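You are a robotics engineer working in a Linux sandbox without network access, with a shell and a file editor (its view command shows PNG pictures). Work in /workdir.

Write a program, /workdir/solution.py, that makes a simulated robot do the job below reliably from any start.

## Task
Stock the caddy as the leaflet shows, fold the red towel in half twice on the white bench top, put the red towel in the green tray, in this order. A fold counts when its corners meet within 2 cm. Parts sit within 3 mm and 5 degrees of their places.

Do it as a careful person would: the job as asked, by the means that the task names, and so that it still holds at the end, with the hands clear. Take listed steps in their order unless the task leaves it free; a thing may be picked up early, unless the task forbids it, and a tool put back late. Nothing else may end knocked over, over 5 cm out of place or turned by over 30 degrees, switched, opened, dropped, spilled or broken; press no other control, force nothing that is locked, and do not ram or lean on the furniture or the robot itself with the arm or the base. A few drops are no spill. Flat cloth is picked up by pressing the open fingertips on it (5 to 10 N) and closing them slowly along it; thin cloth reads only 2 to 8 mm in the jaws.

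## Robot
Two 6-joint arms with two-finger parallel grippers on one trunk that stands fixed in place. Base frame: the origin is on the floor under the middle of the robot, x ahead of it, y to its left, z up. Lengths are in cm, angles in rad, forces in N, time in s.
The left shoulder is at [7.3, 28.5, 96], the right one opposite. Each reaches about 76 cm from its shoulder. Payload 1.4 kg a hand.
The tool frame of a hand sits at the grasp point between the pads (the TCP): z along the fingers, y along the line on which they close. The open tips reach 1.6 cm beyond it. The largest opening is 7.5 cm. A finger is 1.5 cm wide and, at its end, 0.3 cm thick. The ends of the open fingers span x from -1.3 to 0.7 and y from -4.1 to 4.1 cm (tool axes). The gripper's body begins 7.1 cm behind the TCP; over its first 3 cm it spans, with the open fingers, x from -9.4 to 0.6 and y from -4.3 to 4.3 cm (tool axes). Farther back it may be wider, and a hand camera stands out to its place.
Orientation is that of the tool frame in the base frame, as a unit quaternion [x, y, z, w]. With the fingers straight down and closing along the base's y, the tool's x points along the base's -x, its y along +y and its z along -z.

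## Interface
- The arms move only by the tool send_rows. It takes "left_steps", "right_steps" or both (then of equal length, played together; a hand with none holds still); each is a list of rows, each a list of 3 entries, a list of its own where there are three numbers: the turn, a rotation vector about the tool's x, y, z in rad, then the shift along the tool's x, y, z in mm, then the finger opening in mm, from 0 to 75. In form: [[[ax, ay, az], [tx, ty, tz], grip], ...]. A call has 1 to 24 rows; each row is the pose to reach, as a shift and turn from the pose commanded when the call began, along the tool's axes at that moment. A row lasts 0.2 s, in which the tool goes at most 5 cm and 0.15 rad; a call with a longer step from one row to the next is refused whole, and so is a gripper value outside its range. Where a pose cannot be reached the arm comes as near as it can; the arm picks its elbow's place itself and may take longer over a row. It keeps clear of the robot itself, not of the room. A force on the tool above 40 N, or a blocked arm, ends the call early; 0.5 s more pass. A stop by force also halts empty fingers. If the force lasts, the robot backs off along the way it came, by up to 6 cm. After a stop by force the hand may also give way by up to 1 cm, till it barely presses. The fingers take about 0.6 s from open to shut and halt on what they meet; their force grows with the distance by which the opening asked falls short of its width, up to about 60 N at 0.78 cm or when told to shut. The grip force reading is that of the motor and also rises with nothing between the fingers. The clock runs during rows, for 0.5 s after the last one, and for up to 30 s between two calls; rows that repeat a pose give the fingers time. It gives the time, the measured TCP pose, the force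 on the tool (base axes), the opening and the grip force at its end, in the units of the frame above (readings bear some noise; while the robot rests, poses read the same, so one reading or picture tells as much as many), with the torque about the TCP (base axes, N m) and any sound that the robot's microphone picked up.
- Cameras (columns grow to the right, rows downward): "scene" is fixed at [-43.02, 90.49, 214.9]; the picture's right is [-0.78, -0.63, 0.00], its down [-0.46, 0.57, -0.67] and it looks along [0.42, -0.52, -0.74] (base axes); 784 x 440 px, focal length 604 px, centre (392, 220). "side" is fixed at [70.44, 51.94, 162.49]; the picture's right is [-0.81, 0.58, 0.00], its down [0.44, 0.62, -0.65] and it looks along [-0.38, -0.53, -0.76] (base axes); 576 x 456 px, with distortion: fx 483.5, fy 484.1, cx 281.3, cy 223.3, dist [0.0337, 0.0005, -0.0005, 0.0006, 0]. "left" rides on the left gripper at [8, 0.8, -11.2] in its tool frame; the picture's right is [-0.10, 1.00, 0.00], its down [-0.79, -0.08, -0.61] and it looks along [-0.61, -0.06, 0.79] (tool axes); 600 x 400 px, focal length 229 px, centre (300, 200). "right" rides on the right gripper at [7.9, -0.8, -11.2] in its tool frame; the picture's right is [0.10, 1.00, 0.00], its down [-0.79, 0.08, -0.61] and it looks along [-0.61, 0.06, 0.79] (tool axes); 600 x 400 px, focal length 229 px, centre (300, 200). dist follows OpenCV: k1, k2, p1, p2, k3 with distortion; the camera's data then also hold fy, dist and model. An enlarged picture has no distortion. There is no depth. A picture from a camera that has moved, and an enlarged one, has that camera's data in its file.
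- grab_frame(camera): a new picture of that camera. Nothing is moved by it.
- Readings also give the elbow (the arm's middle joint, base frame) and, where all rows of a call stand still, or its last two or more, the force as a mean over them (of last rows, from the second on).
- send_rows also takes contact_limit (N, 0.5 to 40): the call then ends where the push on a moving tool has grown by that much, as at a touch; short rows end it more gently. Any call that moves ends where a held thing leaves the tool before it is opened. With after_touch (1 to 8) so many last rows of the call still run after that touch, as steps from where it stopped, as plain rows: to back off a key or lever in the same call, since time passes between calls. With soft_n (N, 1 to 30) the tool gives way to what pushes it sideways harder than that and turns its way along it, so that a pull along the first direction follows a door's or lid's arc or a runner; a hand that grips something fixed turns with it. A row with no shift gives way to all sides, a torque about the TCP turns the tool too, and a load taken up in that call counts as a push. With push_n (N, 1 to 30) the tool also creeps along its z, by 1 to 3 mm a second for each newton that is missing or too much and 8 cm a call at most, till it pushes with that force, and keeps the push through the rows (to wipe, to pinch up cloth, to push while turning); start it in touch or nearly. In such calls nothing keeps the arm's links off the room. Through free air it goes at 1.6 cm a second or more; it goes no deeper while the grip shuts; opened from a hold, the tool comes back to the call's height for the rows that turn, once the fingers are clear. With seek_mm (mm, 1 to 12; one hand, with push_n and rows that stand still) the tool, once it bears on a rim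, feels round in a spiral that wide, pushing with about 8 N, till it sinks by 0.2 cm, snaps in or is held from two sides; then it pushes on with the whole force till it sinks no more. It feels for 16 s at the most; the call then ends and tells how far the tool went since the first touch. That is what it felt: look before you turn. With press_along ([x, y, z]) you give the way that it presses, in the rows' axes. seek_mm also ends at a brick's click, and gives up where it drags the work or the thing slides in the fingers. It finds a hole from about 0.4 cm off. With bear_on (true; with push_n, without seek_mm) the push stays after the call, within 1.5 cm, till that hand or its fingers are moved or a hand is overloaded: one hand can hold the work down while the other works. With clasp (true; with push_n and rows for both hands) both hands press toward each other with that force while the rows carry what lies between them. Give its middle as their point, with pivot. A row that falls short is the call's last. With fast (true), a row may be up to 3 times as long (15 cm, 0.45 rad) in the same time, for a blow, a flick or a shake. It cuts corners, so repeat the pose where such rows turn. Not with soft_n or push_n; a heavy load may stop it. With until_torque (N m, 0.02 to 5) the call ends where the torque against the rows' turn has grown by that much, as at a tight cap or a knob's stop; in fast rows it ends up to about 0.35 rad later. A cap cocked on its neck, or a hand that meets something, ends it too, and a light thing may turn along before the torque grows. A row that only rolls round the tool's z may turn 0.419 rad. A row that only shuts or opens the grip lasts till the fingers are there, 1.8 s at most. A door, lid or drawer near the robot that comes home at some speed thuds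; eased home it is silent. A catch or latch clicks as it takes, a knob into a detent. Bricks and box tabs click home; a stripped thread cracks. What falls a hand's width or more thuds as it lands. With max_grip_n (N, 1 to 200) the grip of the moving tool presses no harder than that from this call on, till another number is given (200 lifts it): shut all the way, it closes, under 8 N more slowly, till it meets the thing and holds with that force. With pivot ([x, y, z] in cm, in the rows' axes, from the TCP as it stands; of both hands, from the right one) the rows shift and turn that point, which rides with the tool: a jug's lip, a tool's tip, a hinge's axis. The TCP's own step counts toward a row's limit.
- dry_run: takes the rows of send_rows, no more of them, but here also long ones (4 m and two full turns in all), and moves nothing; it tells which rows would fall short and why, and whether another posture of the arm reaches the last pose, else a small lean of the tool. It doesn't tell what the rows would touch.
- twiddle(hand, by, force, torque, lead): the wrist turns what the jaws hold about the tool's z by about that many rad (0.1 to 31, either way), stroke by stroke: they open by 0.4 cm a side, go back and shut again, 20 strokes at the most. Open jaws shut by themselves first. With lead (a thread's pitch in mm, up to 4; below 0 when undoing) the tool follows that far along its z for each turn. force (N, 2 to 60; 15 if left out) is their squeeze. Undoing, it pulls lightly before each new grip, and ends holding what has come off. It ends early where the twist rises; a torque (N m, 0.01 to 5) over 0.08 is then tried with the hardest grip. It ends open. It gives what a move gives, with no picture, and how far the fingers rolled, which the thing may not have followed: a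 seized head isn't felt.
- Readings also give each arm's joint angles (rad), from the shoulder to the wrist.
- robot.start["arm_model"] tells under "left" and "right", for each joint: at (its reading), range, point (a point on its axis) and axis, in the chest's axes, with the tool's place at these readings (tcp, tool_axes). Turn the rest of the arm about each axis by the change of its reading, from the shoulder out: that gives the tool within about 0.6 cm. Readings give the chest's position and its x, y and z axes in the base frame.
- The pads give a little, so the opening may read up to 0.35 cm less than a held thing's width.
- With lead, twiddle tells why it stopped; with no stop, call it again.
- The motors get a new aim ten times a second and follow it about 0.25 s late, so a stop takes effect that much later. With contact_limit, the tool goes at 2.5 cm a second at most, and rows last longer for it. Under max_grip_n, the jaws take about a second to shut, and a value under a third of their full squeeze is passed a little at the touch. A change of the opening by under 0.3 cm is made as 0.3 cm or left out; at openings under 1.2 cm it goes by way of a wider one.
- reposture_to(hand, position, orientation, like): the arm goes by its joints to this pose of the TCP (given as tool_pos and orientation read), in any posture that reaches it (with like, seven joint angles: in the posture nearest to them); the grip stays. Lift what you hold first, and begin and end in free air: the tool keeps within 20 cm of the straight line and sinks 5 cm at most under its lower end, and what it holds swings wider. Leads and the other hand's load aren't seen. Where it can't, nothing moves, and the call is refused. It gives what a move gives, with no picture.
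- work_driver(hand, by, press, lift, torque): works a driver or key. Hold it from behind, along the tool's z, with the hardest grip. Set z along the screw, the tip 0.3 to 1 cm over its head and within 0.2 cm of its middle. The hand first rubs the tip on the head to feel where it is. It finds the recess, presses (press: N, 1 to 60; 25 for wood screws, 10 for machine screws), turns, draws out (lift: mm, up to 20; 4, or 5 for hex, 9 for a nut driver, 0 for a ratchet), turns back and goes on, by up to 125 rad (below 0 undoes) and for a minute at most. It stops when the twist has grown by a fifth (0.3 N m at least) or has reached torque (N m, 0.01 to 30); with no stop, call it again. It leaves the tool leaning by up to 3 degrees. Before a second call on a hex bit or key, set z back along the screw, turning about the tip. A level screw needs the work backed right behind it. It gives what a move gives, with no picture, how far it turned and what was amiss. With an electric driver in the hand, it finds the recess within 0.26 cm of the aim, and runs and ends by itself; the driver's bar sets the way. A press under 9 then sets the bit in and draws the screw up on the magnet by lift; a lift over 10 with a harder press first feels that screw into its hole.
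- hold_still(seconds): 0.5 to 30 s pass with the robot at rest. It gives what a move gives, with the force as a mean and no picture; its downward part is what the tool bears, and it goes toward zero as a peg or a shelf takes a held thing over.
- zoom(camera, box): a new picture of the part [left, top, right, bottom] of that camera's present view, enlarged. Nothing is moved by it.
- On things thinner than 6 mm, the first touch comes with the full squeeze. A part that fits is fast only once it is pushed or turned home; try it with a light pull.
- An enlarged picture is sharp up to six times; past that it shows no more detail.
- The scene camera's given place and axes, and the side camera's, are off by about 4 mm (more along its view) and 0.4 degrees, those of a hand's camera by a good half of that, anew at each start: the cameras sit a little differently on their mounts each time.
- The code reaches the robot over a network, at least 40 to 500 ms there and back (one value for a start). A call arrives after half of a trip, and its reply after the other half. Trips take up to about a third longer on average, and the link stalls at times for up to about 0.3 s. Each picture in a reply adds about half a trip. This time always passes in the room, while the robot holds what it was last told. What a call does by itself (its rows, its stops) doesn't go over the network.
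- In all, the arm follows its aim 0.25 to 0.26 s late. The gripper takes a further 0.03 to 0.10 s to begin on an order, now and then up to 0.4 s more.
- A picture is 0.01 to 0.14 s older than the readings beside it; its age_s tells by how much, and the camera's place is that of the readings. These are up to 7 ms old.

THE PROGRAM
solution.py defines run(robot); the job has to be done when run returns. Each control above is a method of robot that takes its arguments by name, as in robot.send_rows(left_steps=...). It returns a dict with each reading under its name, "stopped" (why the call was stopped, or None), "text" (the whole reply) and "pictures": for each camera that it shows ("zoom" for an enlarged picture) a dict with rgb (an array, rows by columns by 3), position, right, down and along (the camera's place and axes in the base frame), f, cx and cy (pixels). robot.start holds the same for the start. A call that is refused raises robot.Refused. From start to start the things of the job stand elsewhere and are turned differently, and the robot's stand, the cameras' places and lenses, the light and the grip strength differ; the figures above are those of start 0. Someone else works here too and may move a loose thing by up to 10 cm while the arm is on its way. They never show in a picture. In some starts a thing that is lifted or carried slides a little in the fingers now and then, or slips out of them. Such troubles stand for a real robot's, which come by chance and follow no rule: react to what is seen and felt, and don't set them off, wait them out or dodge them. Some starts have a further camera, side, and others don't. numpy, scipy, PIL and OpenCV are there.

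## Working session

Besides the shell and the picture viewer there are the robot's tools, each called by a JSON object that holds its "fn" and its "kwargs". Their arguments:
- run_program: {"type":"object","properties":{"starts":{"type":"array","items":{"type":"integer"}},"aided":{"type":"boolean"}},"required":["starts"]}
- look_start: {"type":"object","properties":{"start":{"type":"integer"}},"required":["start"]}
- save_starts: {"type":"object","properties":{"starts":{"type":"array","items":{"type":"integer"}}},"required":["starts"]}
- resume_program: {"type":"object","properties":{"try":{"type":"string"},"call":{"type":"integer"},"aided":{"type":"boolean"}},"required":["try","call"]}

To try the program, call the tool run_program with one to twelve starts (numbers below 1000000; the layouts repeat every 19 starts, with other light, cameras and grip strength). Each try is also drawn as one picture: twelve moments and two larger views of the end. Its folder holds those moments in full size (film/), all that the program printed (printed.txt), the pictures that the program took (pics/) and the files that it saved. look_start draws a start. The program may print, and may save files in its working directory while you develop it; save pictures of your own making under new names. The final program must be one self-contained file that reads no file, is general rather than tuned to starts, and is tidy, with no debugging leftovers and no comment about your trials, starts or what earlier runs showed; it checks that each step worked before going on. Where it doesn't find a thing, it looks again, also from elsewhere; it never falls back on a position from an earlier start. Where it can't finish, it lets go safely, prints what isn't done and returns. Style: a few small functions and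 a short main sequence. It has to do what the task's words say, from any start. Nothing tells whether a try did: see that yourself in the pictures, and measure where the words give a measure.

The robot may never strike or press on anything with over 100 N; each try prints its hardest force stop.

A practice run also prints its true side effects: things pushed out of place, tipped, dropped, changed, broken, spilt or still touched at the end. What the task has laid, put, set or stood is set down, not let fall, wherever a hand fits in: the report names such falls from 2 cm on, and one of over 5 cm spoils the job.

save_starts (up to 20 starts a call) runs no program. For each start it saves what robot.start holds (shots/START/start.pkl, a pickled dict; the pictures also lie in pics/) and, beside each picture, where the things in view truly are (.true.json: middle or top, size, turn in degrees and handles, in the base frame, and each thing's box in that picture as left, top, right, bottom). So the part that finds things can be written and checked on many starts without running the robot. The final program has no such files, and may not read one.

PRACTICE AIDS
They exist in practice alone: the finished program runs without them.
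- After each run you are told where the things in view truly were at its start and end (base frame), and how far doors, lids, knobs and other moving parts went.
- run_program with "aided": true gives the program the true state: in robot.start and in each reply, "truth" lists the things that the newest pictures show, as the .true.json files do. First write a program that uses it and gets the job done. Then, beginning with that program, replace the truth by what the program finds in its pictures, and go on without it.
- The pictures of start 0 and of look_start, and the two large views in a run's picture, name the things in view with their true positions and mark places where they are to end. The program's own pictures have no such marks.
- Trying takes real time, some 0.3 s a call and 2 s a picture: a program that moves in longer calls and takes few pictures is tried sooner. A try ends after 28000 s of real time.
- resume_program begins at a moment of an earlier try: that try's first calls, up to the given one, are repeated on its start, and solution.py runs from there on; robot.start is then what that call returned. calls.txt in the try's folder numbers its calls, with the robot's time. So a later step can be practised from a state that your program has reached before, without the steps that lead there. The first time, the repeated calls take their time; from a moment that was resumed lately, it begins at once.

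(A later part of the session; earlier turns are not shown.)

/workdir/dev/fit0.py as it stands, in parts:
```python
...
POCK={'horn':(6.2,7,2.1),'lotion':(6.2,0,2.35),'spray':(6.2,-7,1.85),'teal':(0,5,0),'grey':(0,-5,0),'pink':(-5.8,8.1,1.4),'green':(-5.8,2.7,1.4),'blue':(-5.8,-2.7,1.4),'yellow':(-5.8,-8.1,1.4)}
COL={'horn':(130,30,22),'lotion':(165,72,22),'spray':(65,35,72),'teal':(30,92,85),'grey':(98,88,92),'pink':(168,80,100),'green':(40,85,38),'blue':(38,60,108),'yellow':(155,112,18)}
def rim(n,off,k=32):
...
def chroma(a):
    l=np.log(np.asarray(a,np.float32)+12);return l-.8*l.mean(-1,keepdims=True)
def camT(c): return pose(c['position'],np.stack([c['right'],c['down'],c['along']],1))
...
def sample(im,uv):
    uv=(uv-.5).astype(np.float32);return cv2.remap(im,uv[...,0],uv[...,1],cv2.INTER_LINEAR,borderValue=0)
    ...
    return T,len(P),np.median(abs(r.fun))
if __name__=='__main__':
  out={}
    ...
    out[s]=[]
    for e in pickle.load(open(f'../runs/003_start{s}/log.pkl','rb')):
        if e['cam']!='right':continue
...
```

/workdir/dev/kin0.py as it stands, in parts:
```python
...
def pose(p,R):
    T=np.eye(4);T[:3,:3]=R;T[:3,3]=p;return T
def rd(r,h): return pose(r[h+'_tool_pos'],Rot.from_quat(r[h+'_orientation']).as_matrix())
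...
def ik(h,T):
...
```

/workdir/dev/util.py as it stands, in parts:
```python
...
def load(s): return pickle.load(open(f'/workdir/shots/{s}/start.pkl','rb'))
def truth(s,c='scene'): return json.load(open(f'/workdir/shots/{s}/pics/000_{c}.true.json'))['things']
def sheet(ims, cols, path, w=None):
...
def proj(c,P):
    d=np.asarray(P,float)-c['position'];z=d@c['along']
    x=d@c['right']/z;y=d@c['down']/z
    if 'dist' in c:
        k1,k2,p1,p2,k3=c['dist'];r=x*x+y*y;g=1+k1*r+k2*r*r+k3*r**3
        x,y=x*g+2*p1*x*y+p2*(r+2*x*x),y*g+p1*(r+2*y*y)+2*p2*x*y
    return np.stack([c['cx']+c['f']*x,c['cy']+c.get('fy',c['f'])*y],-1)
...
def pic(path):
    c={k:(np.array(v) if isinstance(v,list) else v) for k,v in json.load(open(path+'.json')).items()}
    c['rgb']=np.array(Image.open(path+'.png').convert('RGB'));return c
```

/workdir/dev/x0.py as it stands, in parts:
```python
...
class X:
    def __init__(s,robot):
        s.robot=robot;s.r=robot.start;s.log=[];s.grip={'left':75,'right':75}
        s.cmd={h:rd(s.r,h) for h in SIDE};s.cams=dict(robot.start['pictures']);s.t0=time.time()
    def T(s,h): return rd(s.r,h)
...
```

{"fn": "run_program", "kwargs": {"starts": [13,14], "aided": true}}

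```text
start 13: the program ran to its end; ended at 34 s after 25 calls; force stops 0; side effects: sand towel is still touched; picture: runs/004_start13/film.png
truly, at the start (base frame, cm): signal horn middle [28.4, -21.9, 80.2], turned 80.0 degrees; sun lotion bottle middle [40.6, -50.0, 80.0], turned 112.0 degrees; sting spray can middle [23.3, -49.1, 79.4], turned 105.0 degrees; lesson wax block middle [32.1, -54.2, 76.7], turned -138.0 degrees; lesson wax block middle [33.5, -30.5, 76.7], turned -112.0 degrees; face zinc stick middle [34.5, -19.9, 77.5], turned -171.0 degrees; face zinc stick middle [34.4, -43.9, 77.5], turned -170.0 degrees; face zinc stick middle [49.9, -11.2, 77.5], turned 149.0 degrees; face zinc stick middle [33.0, -13.4, 77.5], turned -106.0 degrees; red towel middle [43.4, 8.2, 75.9], its own corners [[35.5, 17.6, 74.3], [48.5, 12.0, 74.4], [56.2, 0.2, 77.5], [28.7, -2.1, 74.3]], 37% lying open; white bench top top [56.6, 7.0, 74.0], turned -90.0 degrees; green tray top [39.6, 43.0, 74.4], turned -90.0 degrees; lesson caddy middle [48.1, -30.5, 75.5], turned -90.0 degrees; leaflet middle [75.2, -34.3, 87.3], turned -96.0 degrees
truly, at the end (base frame, cm): signal horn middle [28.4, -21.9, 80.2], turned 80.0 degrees; sun lotion bottle middle [40.6, -50.0, 80.0], turned 112.0 degrees; sting spray can middle [23.3, -49.1, 79.4], turned 105.0 degrees; lesson wax block middle [32.1, -54.2, 76.7], turned -138.0 degrees; lesson wax block middle [33.5, -30.5, 76.7], turned -112.0 degrees; face zinc stick middle [34.5, -19.9, 77.5], turned -171.0 degrees; face zinc stick middle [34.4, -43.9, 77.5], turned -170.0 degrees; face zinc stick middle [49.9, -11.2, 77.5], turned 149.0 degrees; face zinc stick middle [33.0, -13.4, 77.5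], turned -106.0 degrees; red towel middle [43.7, 16.9, 88.9], its own corners [[38.0, 19.3, 103.2], [39.5, 26.0, 86.6], [53.6, 5.1, 74.3], [38.1, 22.9, 74.3]], 22% lying open; white bench top top [56.6, 7.0, 74.0], turned -90.0 degrees; green tray top [39.6, 43.0, 74.4], turned -90.0 degrees; green tray middle [39.6, 43.0, 76.0], turned -90.0 degrees; lesson caddy middle [48.1, -30.5, 75.5], turned -90.0 degrees
hover 7.9 19 l:[36.97, 15.97, 77.72] F[-0.3, 0.4, 1.7] w4.0 r:[30.44, -0.83, 77.96] F[0.5, 1.2, 3.2] w4.0 [[35.6, 17.7, 74.3], [48.5, 12.0, 74.4], [56.2, 0.1, 77.5], [28.7, -2.1, 74.3]] 0.37 79.5
pushed 10.7 37 l:[37.09, 15.95, 76.1] F[-3.3, 0.6, 6.3] w4.0 r:[30.44, -0.82, 77.95] F[0.2, 0.6, 0.6] w4.0 [[35.3, 17.1, 74.3], [48.5, 12.1, 74.4], [56.2, 0.1, 77.5], [28.7, -2.1, 74.3]] 0.37 79.3
dth: 4.0
right_gripper_force: 0.0
right_joint angles: [0.855, 0.635, 0.0, 1.806, 0.541, 1.655, 0.497]
right_elbow: [17.6, -16.7, 117.3]
left joints allow a turn about the tool's z of: [1.047, -2.094]

closed 13.7 53 l:[36.99, 15.57, 76.35] F[-0.6, -0.7, 0.3] w1.46 r:[30.44, -0.81, 77.97] F[-0.5, -0.6, 0.4] w4.0 [[35.4, 16.8, 74.6], [48.5, 12.0, 74.4], [56.2, 0.2, 77.5], [28.7, -2.1, 74.3]] 0.36 79.3
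pushed 16.0 68 l:[37.03, 15.58, 76.33] F[-0.1, 0.1, 1.8] w1.48 r:[30.7, -0.69, 76.3] F[-2.4, -2.0, 3.8] w4.0 [[35.4, 16.8, 74.6], [48.5, 12.0, 74.4], [56.2, 0.2, 77.5], [28.7, -2.0, 74.3]] 0.36 79.3
h: 4.0
right_gripper_force: 0.0
right_joint angles: [0.852, 0.681, 0.0, 1.806, 0.496, 1.653, 0.494]
right_elbow: [18.3, -16.0, 116.51]
right joints allow a turn about the tool's z of: [1.571, -2.618]

closed 25.4 119 l:[37.03, 15.59, 76.3] F[-0.2, 0.2, 1.5] w1.48 r:[30.95, 0.0, 76.19] F[-2.0, 0.0, 9.2] w0.0 [[35.4, 16.8, 74.5], [48.5, 12.0, 74.4], [55.7, -1.6, 77.1], [29.1, -2.5, 74.3]] 0.35 79.3
STOP stopped in row 3 (right hand): the held thing left the tool; the commanded pose is now the measured one
up 27.6 131 l:[36.75, 15.95, 81.2] F[0.2, 0.3, -0.2] w0.43 r:[30.31, -1.51, 79.78] F[-0.7, 0.3, 0.4] w0.0 [[35.5, 17.1, 78.9], [48.4, 12.3, 74.3], [56.0, -1.4, 76.9], [27.9, -2.2, 74.4]] 0.38 83.3
up 30.7 148 l:[38.51, 17.9, 94.68] F[-1.4, -1.1, -2.8] w0.43 r:[38.42, -6.18, 94.66] F[-6.8, -3.7, -4.2] w0.0 [[37.5, 18.7, 91.9], [41.2, 18.5, 74.3], [56.6, -1.9, 74.3], [28.0, -0.9, 74.4]] 0.39 95.7
up 32.6 159 l:[38.47, 18.84, 106.45] F[-0.6, -0.1, -4.1] w0.42 r:[38.55, -6.97, 106.6] F[-3.2, -1.8, -4.7] w0.0 [[38.0, 19.4, 103.2], [43.9, 26.7, 86.9], [53.7, 5.2, 74.3], [37.3, 23.1, 74.3]] 0.22 107.8

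start 14: the program ran to its end; ended at 29 s after 25 calls; force stops 0; side effects: sand towel is still touched; picture: runs/004_start14/film.png
truly, at the start (base frame, cm): signal horn middle [43.3, -12.6, 80.2], turned -166.0 degrees; sun lotion bottle middle [63.1, -47.1, 80.0], turned -152.0 degrees; sting spray can middle [32.6, -24.3, 79.4], turned -164.0 degrees; lesson wax block middle [37.0, -44.2, 76.7], turned 133.0 degrees; lesson wax block middle [43.4, -34.7, 76.7], turned -57.0 degrees; face zinc stick middle [39.0, -52.4, 77.5], turned 159.0 degrees; face zinc stick middle [43.8, -57.8, 77.5], turned -163.0 degrees; face zinc stick middle [36.6, -15.2, 77.5], turned 141.0 degrees; face zinc stick middle [38.9, -26.7, 77.5], turned -63.0 degrees; red towel middle [49.7, 10.8, 75.9], its own corners [[39.4, 17.3, 74.3], [53.8, 15.2, 74.3], [64.1, 7.6, 76.7], [38.7, -1.4, 74.3]], 34% lying open; white bench top top [66.6, 7.0, 74.0], turned -90.0 degrees; green tray top [49.6, 43.0, 74.4], turned -90.0 degrees
truly, at the end (base frame, cm): signal horn middle [43.3, -12.6, 80.2], turned -166.0 degrees; sun lotion bottle middle [63.1, -47.1, 80.0], turned -152.0 degrees; sting spray can middle [32.6, -24.3, 79.4], turned -164.0 degrees; lesson wax block middle [37.0, -44.2, 76.7], turned 133.0 degrees; lesson wax block middle [43.4, -34.7, 76.7], turned -57.0 degrees; face zinc stick middle [39.0, -52.4, 77.5], turned 159.0 degrees; face zinc stick middle [43.8, -57.8, 77.5], turned -163.0 degrees; face zinc stick middle [36.6, -15.2, 77.5], turned 141.0 degrees; face zinc stick middle [38.9, -26.7, 77.5], turned -63.0 degrees; red towel middle [51.1, 7.9, 91.5], its own corners [[47.0, 19.2, 105.2], [47.9, 25.2, 82.3], [47.8, -10.3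, 78.0], [47.6, -7.6, 104.4]], 23% lying open; white bench top top [66.6, 7.0, 74.0], turned -90.0 degrees; green tray top [49.6, 43.0, 74.4], turned -90.0 degrees; lesson caddy middle [58.1, -30.5, 75.5], turned -90.0 degrees; green tray middle [49.6, 43.0, 76.0], turned -90.0 degrees; leaflet middle [83.4, -20.0, 87.3], turned -79.0 degrees
hover 9.0 22 l:[41.36, 16.08, 77.77] F[-1.1, -0.6, 1.9] w4.0 r:[40.15, 0.24, 77.56] F[-6.2, -6.7, 1.5] w4.0 [[39.4, 17.4, 74.3], [53.8, 15.2, 74.3], [64.1, 7.6, 76.7], [38.7, -1.4, 74.3]] 0.34 79.6
pushed 11.7 40 l:[41.68, 15.98, 75.77] F[-3.6, 0.5, 4.1] w4.0 r:[40.21, 0.17, 77.59] F[-0.4, -0.4, 0.8] w4.0 [[39.9, 17.6, 74.3], [53.8, 15.2, 74.4], [64.1, 7.6, 76.7], [38.7, -1.4, 74.3]] 0.34 79.7
dth: 4.0
right_gripper_force: 0.0
right_joint angles: [0.71, 0.899, 0.0, 1.337, 0.738, 1.632, 0.358]
right_elbow: [23.2, -15.2, 112.38]
left joints allow a turn about the tool's z of: [0.349, -2.094]

closed 15.6 64 l:[42.26, 15.86, 75.62] F[0.4, 1.2, 9.5] w0.46 r:[40.2, 0.17, 77.58] F[-0.8, -0.3, 1.6] w4.0 [[40.4, 16.4, 74.8], [53.9, 15.2, 74.3], [64.1, 7.6, 76.9], [38.6, -1.2, 74.3]] 0.34 79.6
pushed 17.8 76 l:[42.26, 15.86, 75.62] F[-0.5, 0.1, 9.1] w0.46 r:[40.48, 0.3, 76.26] F[-3.1, -3.4, 5.2] w3.98 [[40.4, 16.4, 74.8], [53.9, 15.2, 74.3], [64.1, 7.6, 76.8], [38.7, -1.0, 74.3]] 0.33 79.6
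: 3.98
right_gripper_force: 0.1
right_joint angles: [0.709, 0.934, 0.0, 1.328, 0.71, 1.63, 0.356]
right_elbow: [23.61, -14.91, 111.71]
right joints allow a turn about the tool's z of: [1.745, -0.873]

closed 21.4 98 l:[42.16, 15.89, 75.82] F[0.7, -0.8, 1.1] w0.46 r:[40.7, 1.1, 76.55] F[1.9, 1.5, 0.6] w0.4 [[40.3, 16.5, 75.0], [53.9, 15.2, 74.3], [64.0, 6.9, 77.1], [39.5, -0.5, 75.7]] 0.32 79.7
up 23.1 108 l:[40.89, 16.4, 81.64] F[0.7, -0.9, -1.8] w0.46 r:[40.07, -0.12, 81.15] F[3.1, 3.1, -3.6] w0.24 [[39.0, 16.9, 80.8], [53.8, 15.2, 74.3], [64.2, 7.3, 76.7], [38.8, -1.6, 80.3]] 0.34 82.1
up 26.0 125 l:[48.48, 17.94, 95.16] F[-1.7, -0.7, -0.5] w0.46 r:[48.71, -6.03, 94.77] F[10.4, 7.8, 3.6] w0.24 [[46.7, 18.4, 94.2], [52.3, 17.7, 74.3], [64.9, -1.3, 74.3], [47.3, -7.0, 93.5]] 0.33 95.3
up 27.9 135 l:[48.58, 18.78, 106.39] F[-0.8, 0.1, -1.9] w0.44 r:[48.56, -6.8, 106.25] F[10.9, 5.0, 6.1] w0.24 [[47.0, 19.2, 105.2], [46.0, 21.9, 82.2], [49.5, -10.0, 77.9], [47.6, -7.6, 104.4]] 0.22 107.2
```

```bash
cd /workdir/dev; cat > show.py <<'E'
import sys,glob
from util import *
d=glob.glob(f'/workdir/runs/{sys.argv[1]}')[0]
L=pickle.load(open(d+'/log.pkl','rb'))
idx=eval(sys.argv[2]) if len(sys.argv)>2 else range(len(L))
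ims=[]
for k in idx:
    if k>=len(L): continue
    i=L[k]['pic']['rgb']
    h,w=i.shape[:2]
    if w>1.5*h: i=i[:,(w-int(1.5*h))//2:][:,:int(1.5*h)]
    i=cv2.resize(i,(int(i.shape[1]*340/h),340),interpolation=cv2.INTER_AREA).copy()
    cv2.putText(i,f"{k} {L[k]['cam']} {L[k]['tag']}",(5,18),0,.55,(255,255,0),1);ims.append(i)
sheet(ims,3,'/workdir/v/'+(sys.argv[3] if len(sys.argv)>3 else 'a')+'.png')
E
python3 show.py 004_start13; python3 show.py 004_start14 "range(20)" b
```

```text
(no output)
```

View /workdir/v/a.png

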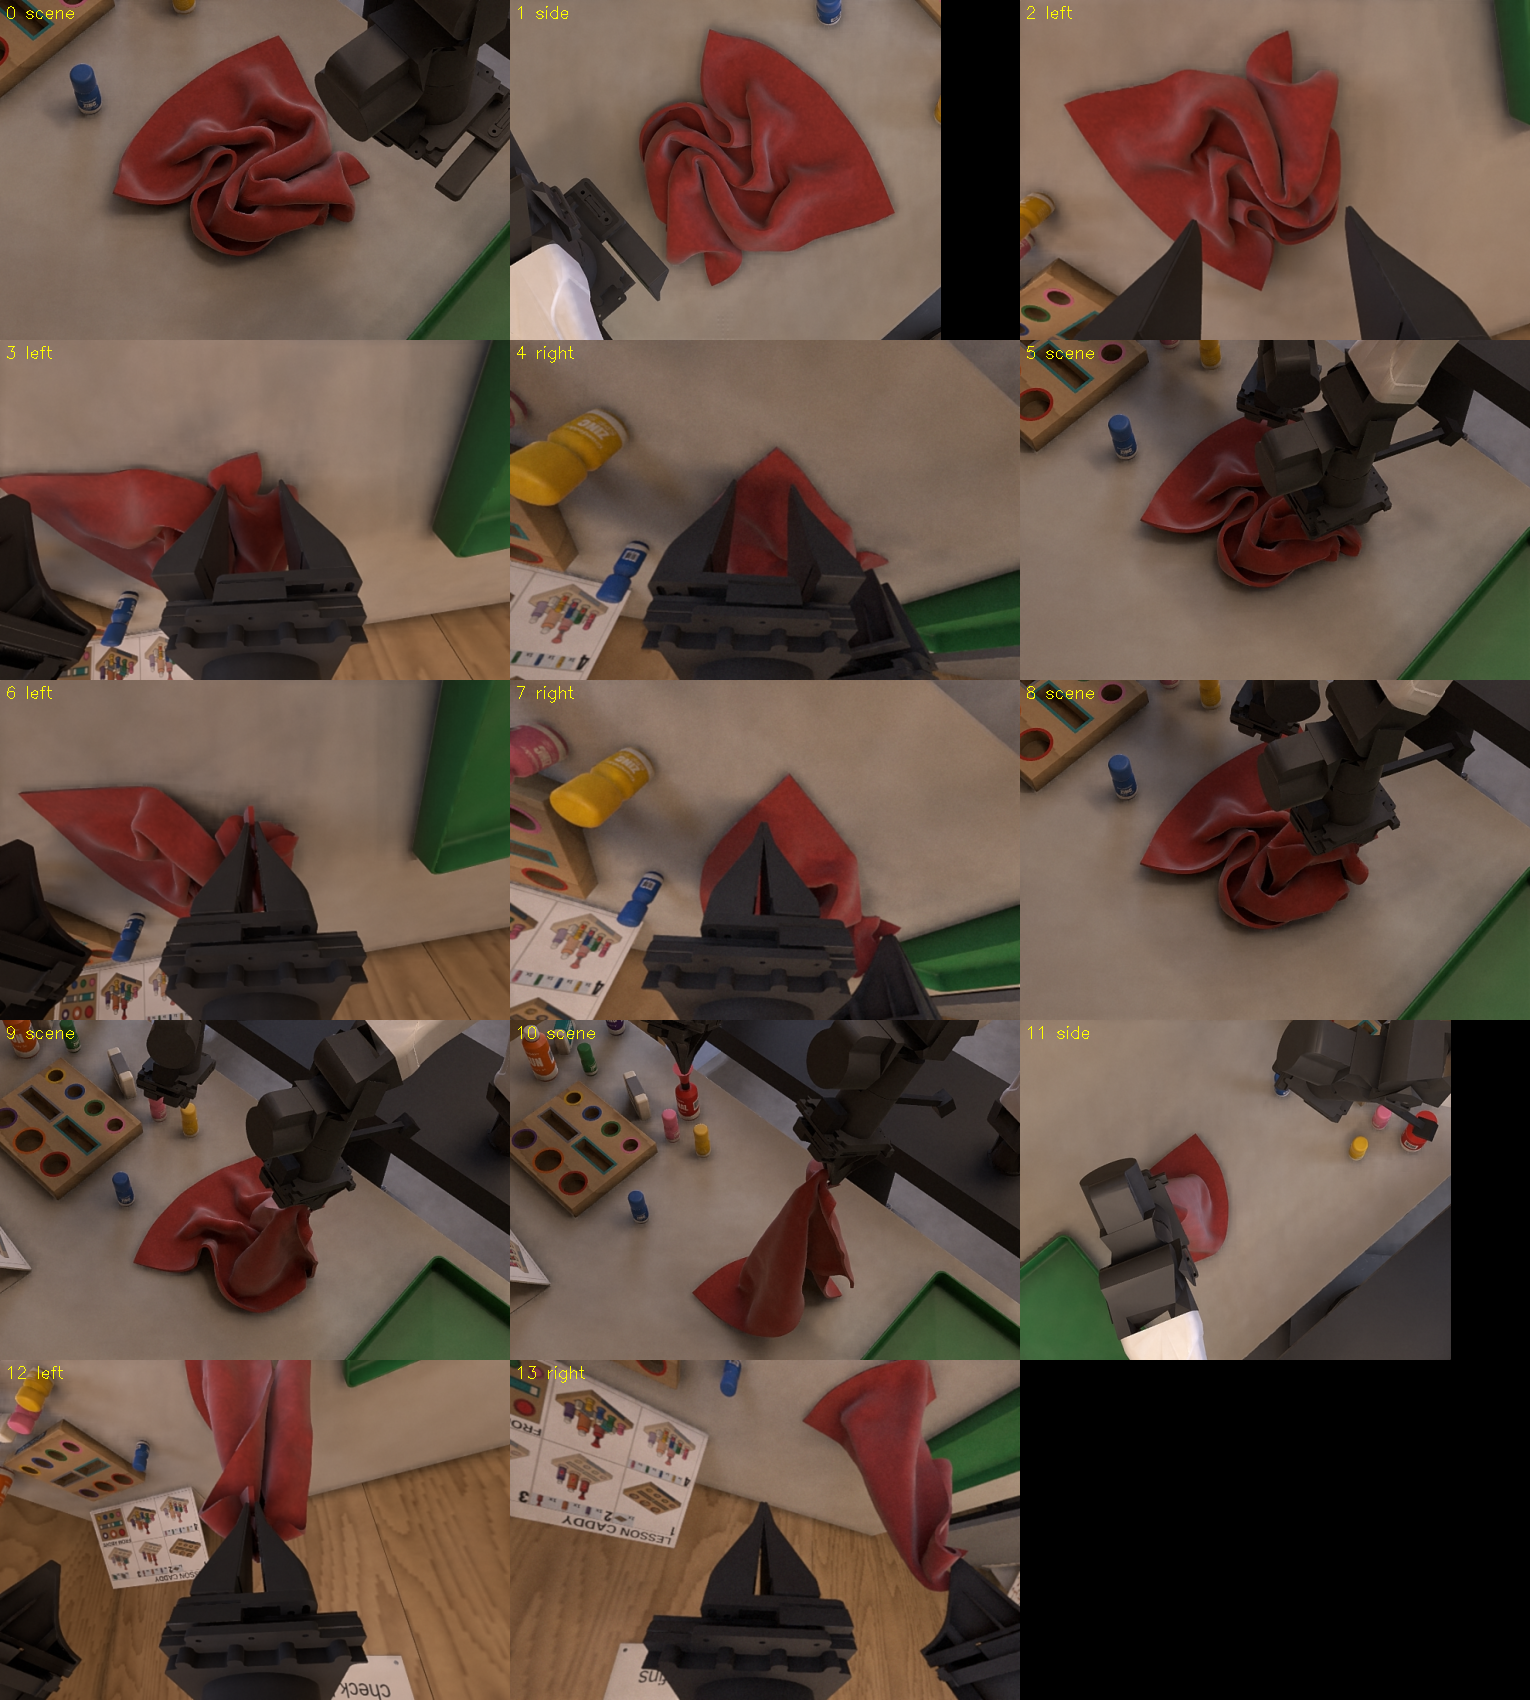

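View /workdir/v/b.png

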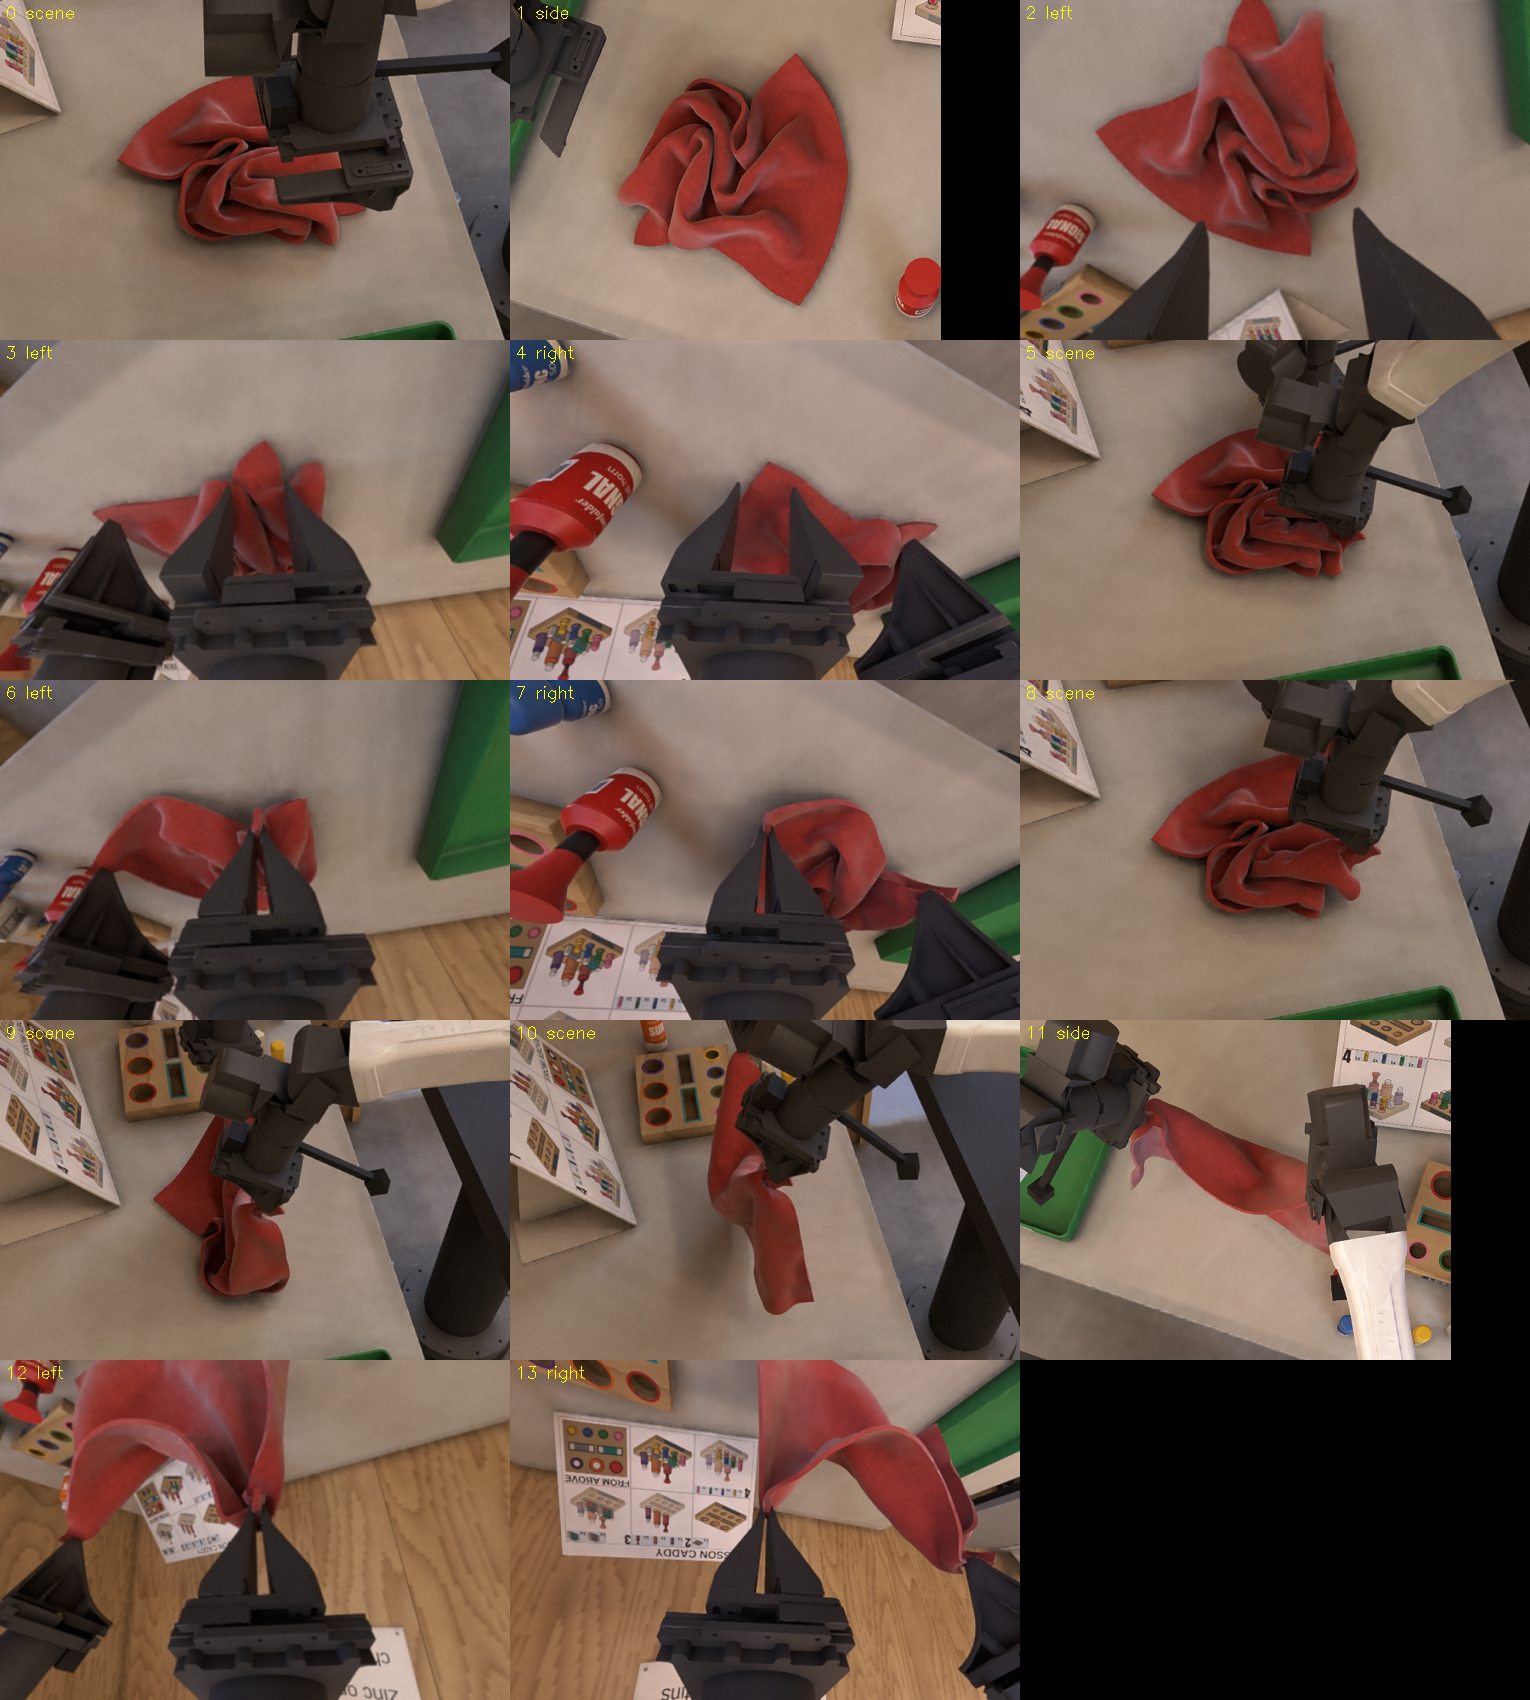

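```bash
cd /workdir/dev; cat > prof.py <<'E'
from fit0 import *
c=pic('../runs/002_start4/pics/007_zoom')
C=np.array([53.1,-35.5,77])
# shift the picture so that the caddy fits
ch=chroma(c['rgb']);L={n:cv2.GaussianBlur(np.exp(-((ch-chroma(COL[n]))**2).sum(-1)/.09).astype(np.float32),(0,0),1) for n in POCK}
G=np.stack(np.meshgrid(np.arange(-20,20,.5),np.arange(-20,20,.5)),-1).reshape(-1,1,2)
s=sum(sample(L[n],proj(c,rim(n,.2)[0]+C)+G).mean(1) for n in POCK);g=G[s.argmax(),0];print(g);c['cx']+=g[0];c['cy']+=g[1]
PR={'horn':[(0,1.85),(.2,2),(7.0,2),(7.6,1.2),(7.7,.8),(9.3,.8),(11.2,1.0),(12.5,1.7)],
'lotion':[(0,2.1),(.2,2.25),(8.6,2.25),(9.8,1.2),(11.8,1.2),(12,1.0)],
'spray':[(0,1.6),(.2,1.75),(7.8,1.75),(8.8,1.1),(10.7,1.1),(10.9,.9)],
'blue':[(0,1.15),(.2,1.3),(3.9,1.3),(4.3,1.1),(4.7,1.3),(6.8,1.3),(7.1,1.0)]}
P={'horn':(37.5,-29),'lotion':(36.4,-40.8),'spray':(29.6,-12.5),'blue':(34.5,-21)}
ims=[]
for n in PR:
    k=5;u=proj(c,[*P[n],80]);x0,y0=int(u[0]-40),int(u[1]-90)
    im=cv2.resize(c['rgb'][max(0,y0):y0+170,x0:x0+80],None,fx=k,fy=k,interpolation=cv2.INTER_CUBIC);y0=max(0,y0)
    a=np.linspace(0,2*np.pi,40)
    for z,r in PR[n]:
        q=(proj(c,np.stack([P[n][0]+r*np.cos(a),P[n][1]+r*np.sin(a),74+z+0*a],1))-[x0,y0])*k
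        for p in q: cv2.circle(im,tuple(p.astype(int)),1,(0,255,0),-1)
    ims.append(im)
sheet(ims,4,'../v/a.png')
E
python3 prof.py
```

```text
[ 2.  -1.5]
```

View /workdir/v/a.png

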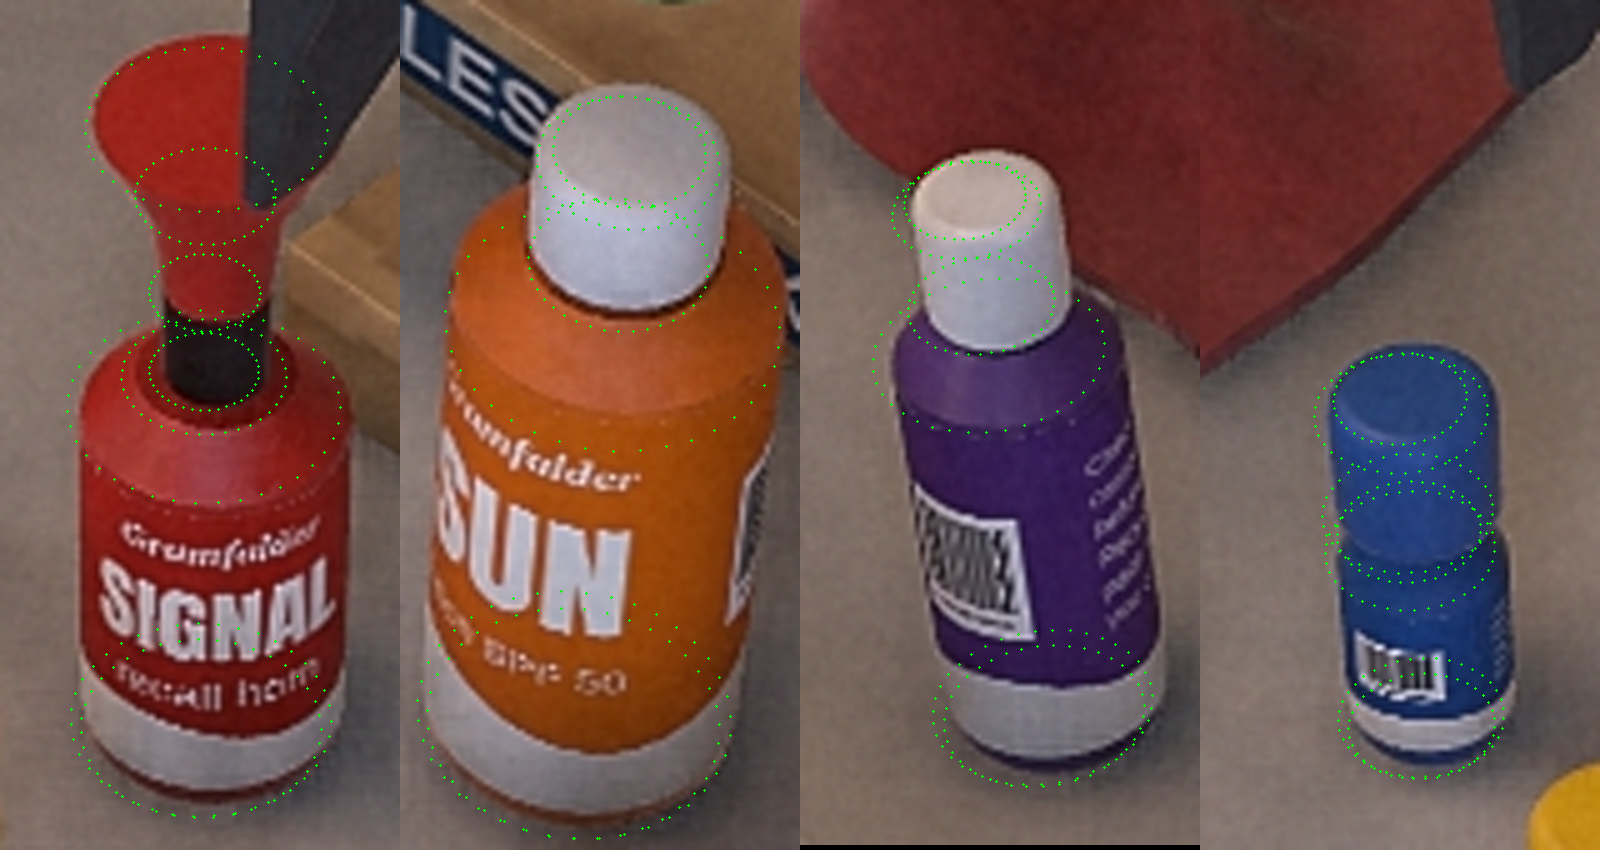

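```bash
cd /workdir/dev; cat > hand.py <<'E'
from fit0 import *
D=pickle.load(open('cal.pkl','rb'))
best={}
for s in (7,18,0):
    L=pickle.load(open(f'../runs/003_start{s}/log.pkl','rb'))
    for e in L:
        if e['tag']!='hand':continue
        e2,T,_,_=[d for d in D[s] if d[0]['r']['t']==e['r']['t']][-1]
        tl=T@np.linalg.inv(camT(e2['pic']))@rd(e['r'],'right')
        v=tl[:3,:3].T@(e['pic']['position']-tl[:3,3]);v/=np.linalg.norm(v);print(s,v)
        for ax in (0,1):
            best.setdefault(ax,[]).append((abs(v[ax]),e,tl,np.sign(v[ax])))
ims=[]
for ax in (1,0):
  for _,e,tl,sg in sorted(best[ax],key=lambda b:-b[0])[:2]:
    a=np.arange(-13,13,1/30);Z=np.arange(-20,4,1/30);A,ZZ=np.meshgrid(a,Z)
    P=np.stack([A,A*0+sg*3.9,ZZ],-1) if ax==1 else np.stack([A*0+.6,A,ZZ],-1)
    im=sample(e['pic']['rgb'],proj(e['pic'],P@tl[:3,:3].T+tl[:3,3]))
    im=(255*(im/255.)**.55).astype(np.uint8)
    im[::30,::5]=(0,255,0);im[::5,::30]=(0,255,0);im[600,::2]=255;im[::2,390]=255;ims.append(im)
sheet(ims,2,'../v/a.png')
E
python3 hand.py >/dev/null
```

```text
(no output)
```

View /workdir/v/a.png

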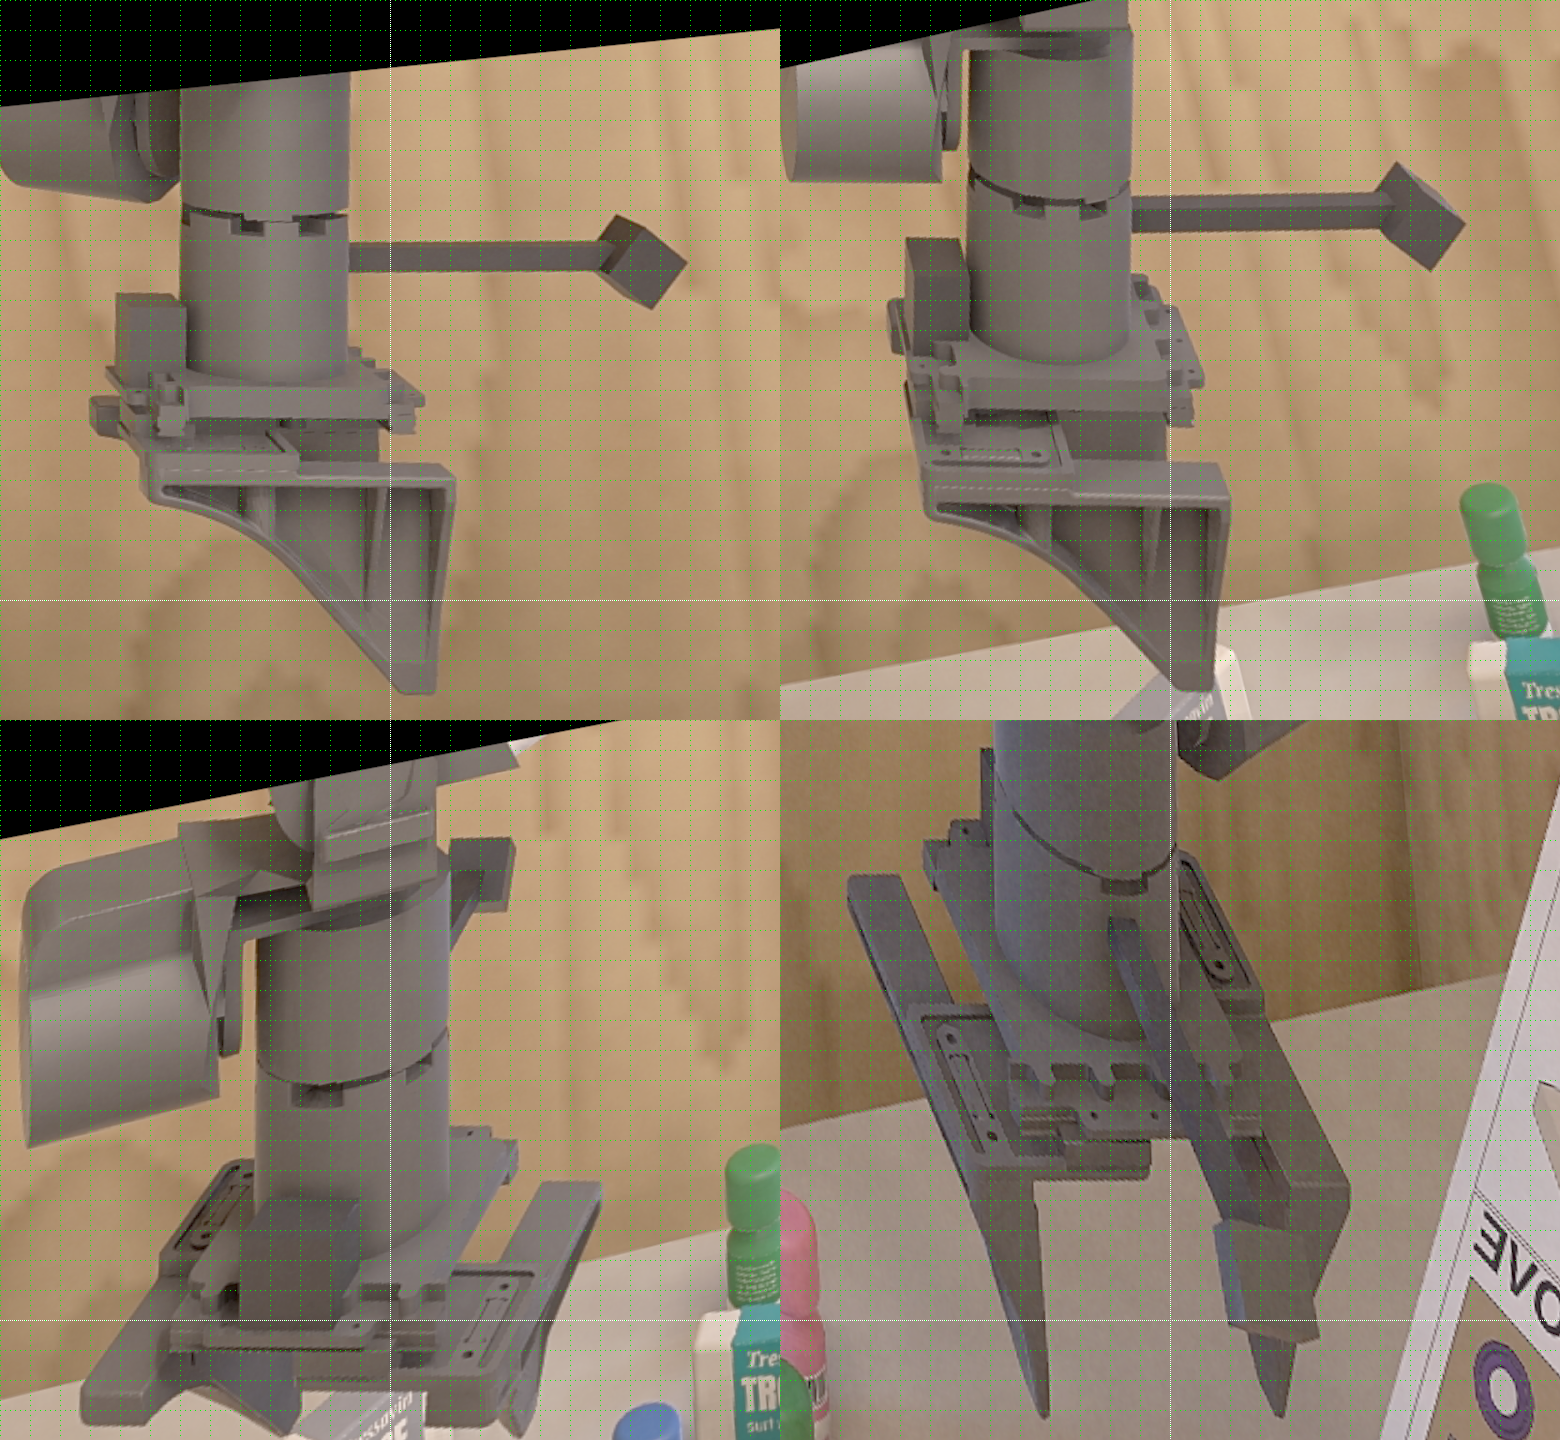

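```bash
cd /workdir/dev; cat > fr.py <<'E'
from fit0 import *
for s in (0,7,18):
    L=[e for e in pickle.load(open(f'../runs/003_start{s}/log.pkl','rb')) if e['tag']=='cal']
    E=[];S=[]
    for a,b in zip(L,L[1:]):
        A,B=a['cmd']['right'],b['cmd']['right'];D=np.linalg.inv(A)@B;rv=Rot.from_matrix(D[:3,:3]).as_rotvec()
        qp=ik('right',A@pose(D[:3,3]*.85,Rot.from_rotvec(rv*.85).as_matrix()));qc=ik('right',B)
        qm=np.array(b['r']['right_joint angles'])[[0,1,3,4,5,6]]
        E.append((qm-qc)*1000);S.append((qc-qp)*1000)
    E=np.array(E);S=np.array(S)
    for j in range(6):
        k=np.argsort(S[:,j]);print(s,j,' '.join(f'{S[i,j]:.0f}:{E[i,j]:.0f}' for i in k[::2]))
E
python3 fr.py
```

```text
0 0 -172:2 -120:8 -98:-1 -52:3 -44:6 -30:1 -20:4 -10:4 -3:3 5:-2 12:-2 31:-1 39:0 50:-5 74:1 96:2 178:-6 269:1
0 1 -137:-1 -97:-1 -69:7 -37:2 1:-2 8:-7 26:-6 28:-5 37:-6 53:-10 74:-3 78:-7 86:-2 87:-11 93:-6 116:-3 154:-1 163:-5
0 2 -224:13 -171:2 -145:7 -120:8 -102:-6 -98:16 -72:6 -62:12 -51:6 -43:4 -35:9 -28:2 -9:4 9:4 41:6 45:-3 75:-1 83:1
0 3 -64:-1 -37:3 -34:-3 -4:6 5:2 22:-5 35:-0 39:7 42:-1 43:-4 57:-11 63:-4 69:-6 82:-12 96:0 111:-1 125:-4 224:-4
0 4 -135:7 -119:3 -77:6 -48:11 -44:5 -41:7 -17:5 -14:4 -11:2 -7:5 6:-1 22:-3 51:-2 53:-6 64:-0 69:-2 132:-10 164:1
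0 5 -289:1 -228:3 -205:4 -130:6 -127:2 -64:4 -33:4 -23:-2 -4:10 18:-1 65:-3 76:-5 110:2 116:-5 168:-9 198:1 227:-3 449:-1
7 0 -195:5 -110:1 -74:4 -71:-0 -64:1 -38:3 -26:6 -15:3 -8:5 -3:1 3:-2 20:-5 40:-5 49:-6 59:-2 62:-5 114:-2 187:-3
7 1 -100:-3 -88:-1 -72:5 -58:4 -22:3 -18:6 1:0 21:-4 21:-3 29:-4 52:-7 64:-7 79:-11 93:-6 99:-4 108:-3 132:-10 145:-5
7 2 -177:14 -145:4 -127:12 -126:5 -106:7 -102:9 -58:3 -51:0 -39:7 -24:3 -11:7 16:-4 25:-5 38:3 46:-3 51:-0 62:1 86:-8
7 3 -75:0 -40:0 -26:7 -13:3 -4:1 5:-6 15:-5 18:-2 21:-3 39:2 40:-10 49:-1 60:-3 76:-2 89:-5 102:-3 119:-3 137:-3
7 4 -150:5 -81:6 -63:8 -63:7 -51:9 -41:6 -36:3 -21:8 -15:5 -14:5 1:-5 24:-5 31:-4 33:-3 55:-8 62:-10 82:-1 93:-6
7 5 -257:2 -215:4 -154:5 -131:3 -101:-0 -92:12 -60:9 -19:10 -4:3 33:-4 47:-4 62:-9 71:-5 112:-2 123:-5 192:1 202:-2 229:-10
18 0 -227:6 -97:8 -73:3 -42:-0 -40:2 -36:3 -25:3 -14:1 -9:1 -4:1 1:-0 16:-3 42:-2 63:4 68:-7 73:-7 87:-4 160:1
18 1 -94:-2 -63:1 -48:7 -43:5 -30:-3 -16:2 -4:-4 4:-5 17:-6 29:-10 51:-9 59:-9 69:-14 93:-9 100:-11 113:-11 115:-10 139:-13
18 2 -201:15 -134:6 -123:10 -116:20 -105:15 -71:18 -50:10 -38:8 -29:7 -23:3 -7:7 -3:12 2:-1 28:0 37:-1 48:-3 54:-1 71:1
18 3 -67:3 -41:8 -32:1 -13:4 -3:-2 -2:4 5:-3 14:-8 23:-5 37:-3 59:-4 67:-10 75:-10 83:-5 98:-11 106:-10 122:-4 158:-4
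18 4 -135:4 -69:6 -59:6 -53:9 -49:3 -36:5 -30:2 -15:3 -15:4 -3:1 3:0 26:-7 32:-3 45:-6 64:-9 71:-6 79:-10 99:-3
18 5 -357:4 -253:2 -224:3 -207:-2 -156:1 -121:4 -102:3 -66:1 -23:8 8:6 59:3 77:2 108:-1 134:-4 184:-5 203:-0 253:-6 356:5
```

```bash
cd /workdir/dev; cat > cols.py <<'E'
from fit0 import *
def white(c):
    X,Y=np.meshgrid(np.arange(36,70,1.),np.arange(-55,56,1.));uv=proj(c,np.stack([X,Y,X*0+74],-1))
    H,W=c['rgb'].shape[:2];k=(uv>0).all(-1)&(uv[...,0]<W-1)&(uv[...,1]<H-1)
    p=c['rgb'][uv[k][:,1].astype(int),uv[k][:,0].astype(int)].astype(float)
    p=p[(p.min(1)>.6*p.max(1))&(p.mean(1)>70)]
    return np.median(p,0)
def feat(a,w):
    l=np.log(np.asarray(a,np.float32)+15)-np.log(w+15).astype(np.float32)
    return np.stack([l[...,0]-l[...,1],l[...,2]-(l[...,0]+l[...,1])/2,l.mean(-1)],-1)
if __name__=='__main__':
  S={}
  for s in range(19):
    d=load(s);T={}
    for cn in d['pictures']:
        for t in truth(s,cn):T[(t['name'],tuple(t.get('centre',t.get('top'))))]=t
    for cn,c in d['pictures'].items():
        w=white(c)
        if cn=='scene':print(s,end=' ')
        print(cn,w,end=' ')
        if cn in('left','right'):continue
        F=feat(c['rgb'],w)
        for t in truth(s,cn):
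            if 'box' not in t:continue
            l,tp,r,b=t['box'];p=F[tp:b,l:r].reshape(-1,3)
            if len(p)<20:continue
            m=np.hypot(p[:,0],p[:,1])>.25
            if m.sum()>10:S.setdefault(t['name'],[]).append(p[m][np.random.randint(m.sum(),size=150)])
    print()
  ims=[]
  for n in S:
    p=np.concatenate(S[n]);im=np.zeros((400,400,3),np.uint8);im[::40]=60;im[:,::40]=60;im[200]=150;im[:,200]=150
    for q in p:
        l=np.array([q[2]-q[1]/3+q[0]/2,q[2]-q[1]/3-q[0]/2,q[2]+2*q[1]/3]);cv2.circle(im,(int(200+q[0]*100),int(200-q[1]*100)),1,np.clip(np.exp(l)*230-15,0,255).tolist(),-1)
    cv2.putText(im,n,(5,20),0,.6,(255,255,255),1);ims.append(im)
  sheet(ims,4,'../v/a.png')
E
python3 cols.py
```

```text
0 scene [146. 123. 107.] right [125. 107. 100.] left [137. 116.  97.] side [139. 122. 112.] 
1 scene [162. 146. 132.] right [178. 160. 146.] left [188. 171. 157.] side [179. 171. 162.] 
2 scene [143. 123. 115.] right [155. 137. 130.] left [138. 125. 123.] side [149. 131. 125.] 
3 scene [143. 121. 106.] right [186. 155. 139.] left [183. 149. 131.] side [166. 141. 125.] 
4 scene [155. 133. 119.] right [165.5 131.  112. ] left [142. 125. 109.] side [130. 110.  95.] 
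5 scene [205. 182. 158.] right [196. 164. 146.] left [204. 179. 160.] side [183.5 159.  142.5] 
6 scene [160.  125.5 107. ] right [141. 119. 104.] left [135. 115. 102.] side [140. 120. 104.] 
7 scene [121. 105.  93.] right [152. 135. 120.] left [164. 136. 123.] side [163. 138. 117.] 
8 scene [155. 136. 124.] right [139. 122. 112.] left [143. 122. 108.] side [147. 126. 105.] 
9 scene [147. 125. 106.] right [131. 115. 110.] left [123. 110.  98.] side [145. 125. 112.] 
10 scene [166. 146. 131.] right [142. 124. 111.] left [154. 131. 114.] side [155. 136. 122.] 
11 scene [174. 145. 129.] right [140. 112.  92.] left [164. 140. 123.] side [137. 115. 101.] 
12 scene [148. 117. 102.] right [158. 132. 114.] left [149. 129. 112.] side [135.  113.5 101. ] 
13 scene [120. 102.  90.] right [136. 114.  98.] left [139. 114.  95.] side [149. 128. 111.] 
14 scene [140. 121. 104.] right [163. 140. 128.] left [133. 117. 106.] side [157. 135. 117.] 
15 scene [147. 127. 115.] right [162. 144. 131.] left [148. 130. 115.] side [136. 117. 107.] 
16 scene [162. 143. 126.] right [149. 127. 109.] left [160. 139. 122.] side [156. 132. 115.] 
17 scene [166. 136. 118.] right [160. 131. 114.] left [166. 141. 122.] side [154. 140. 126.] 
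18 scene [184. 159. 142.] right [186. 170. 151.] left [195. 170. 149.] side [174. 159. 138.] 
```

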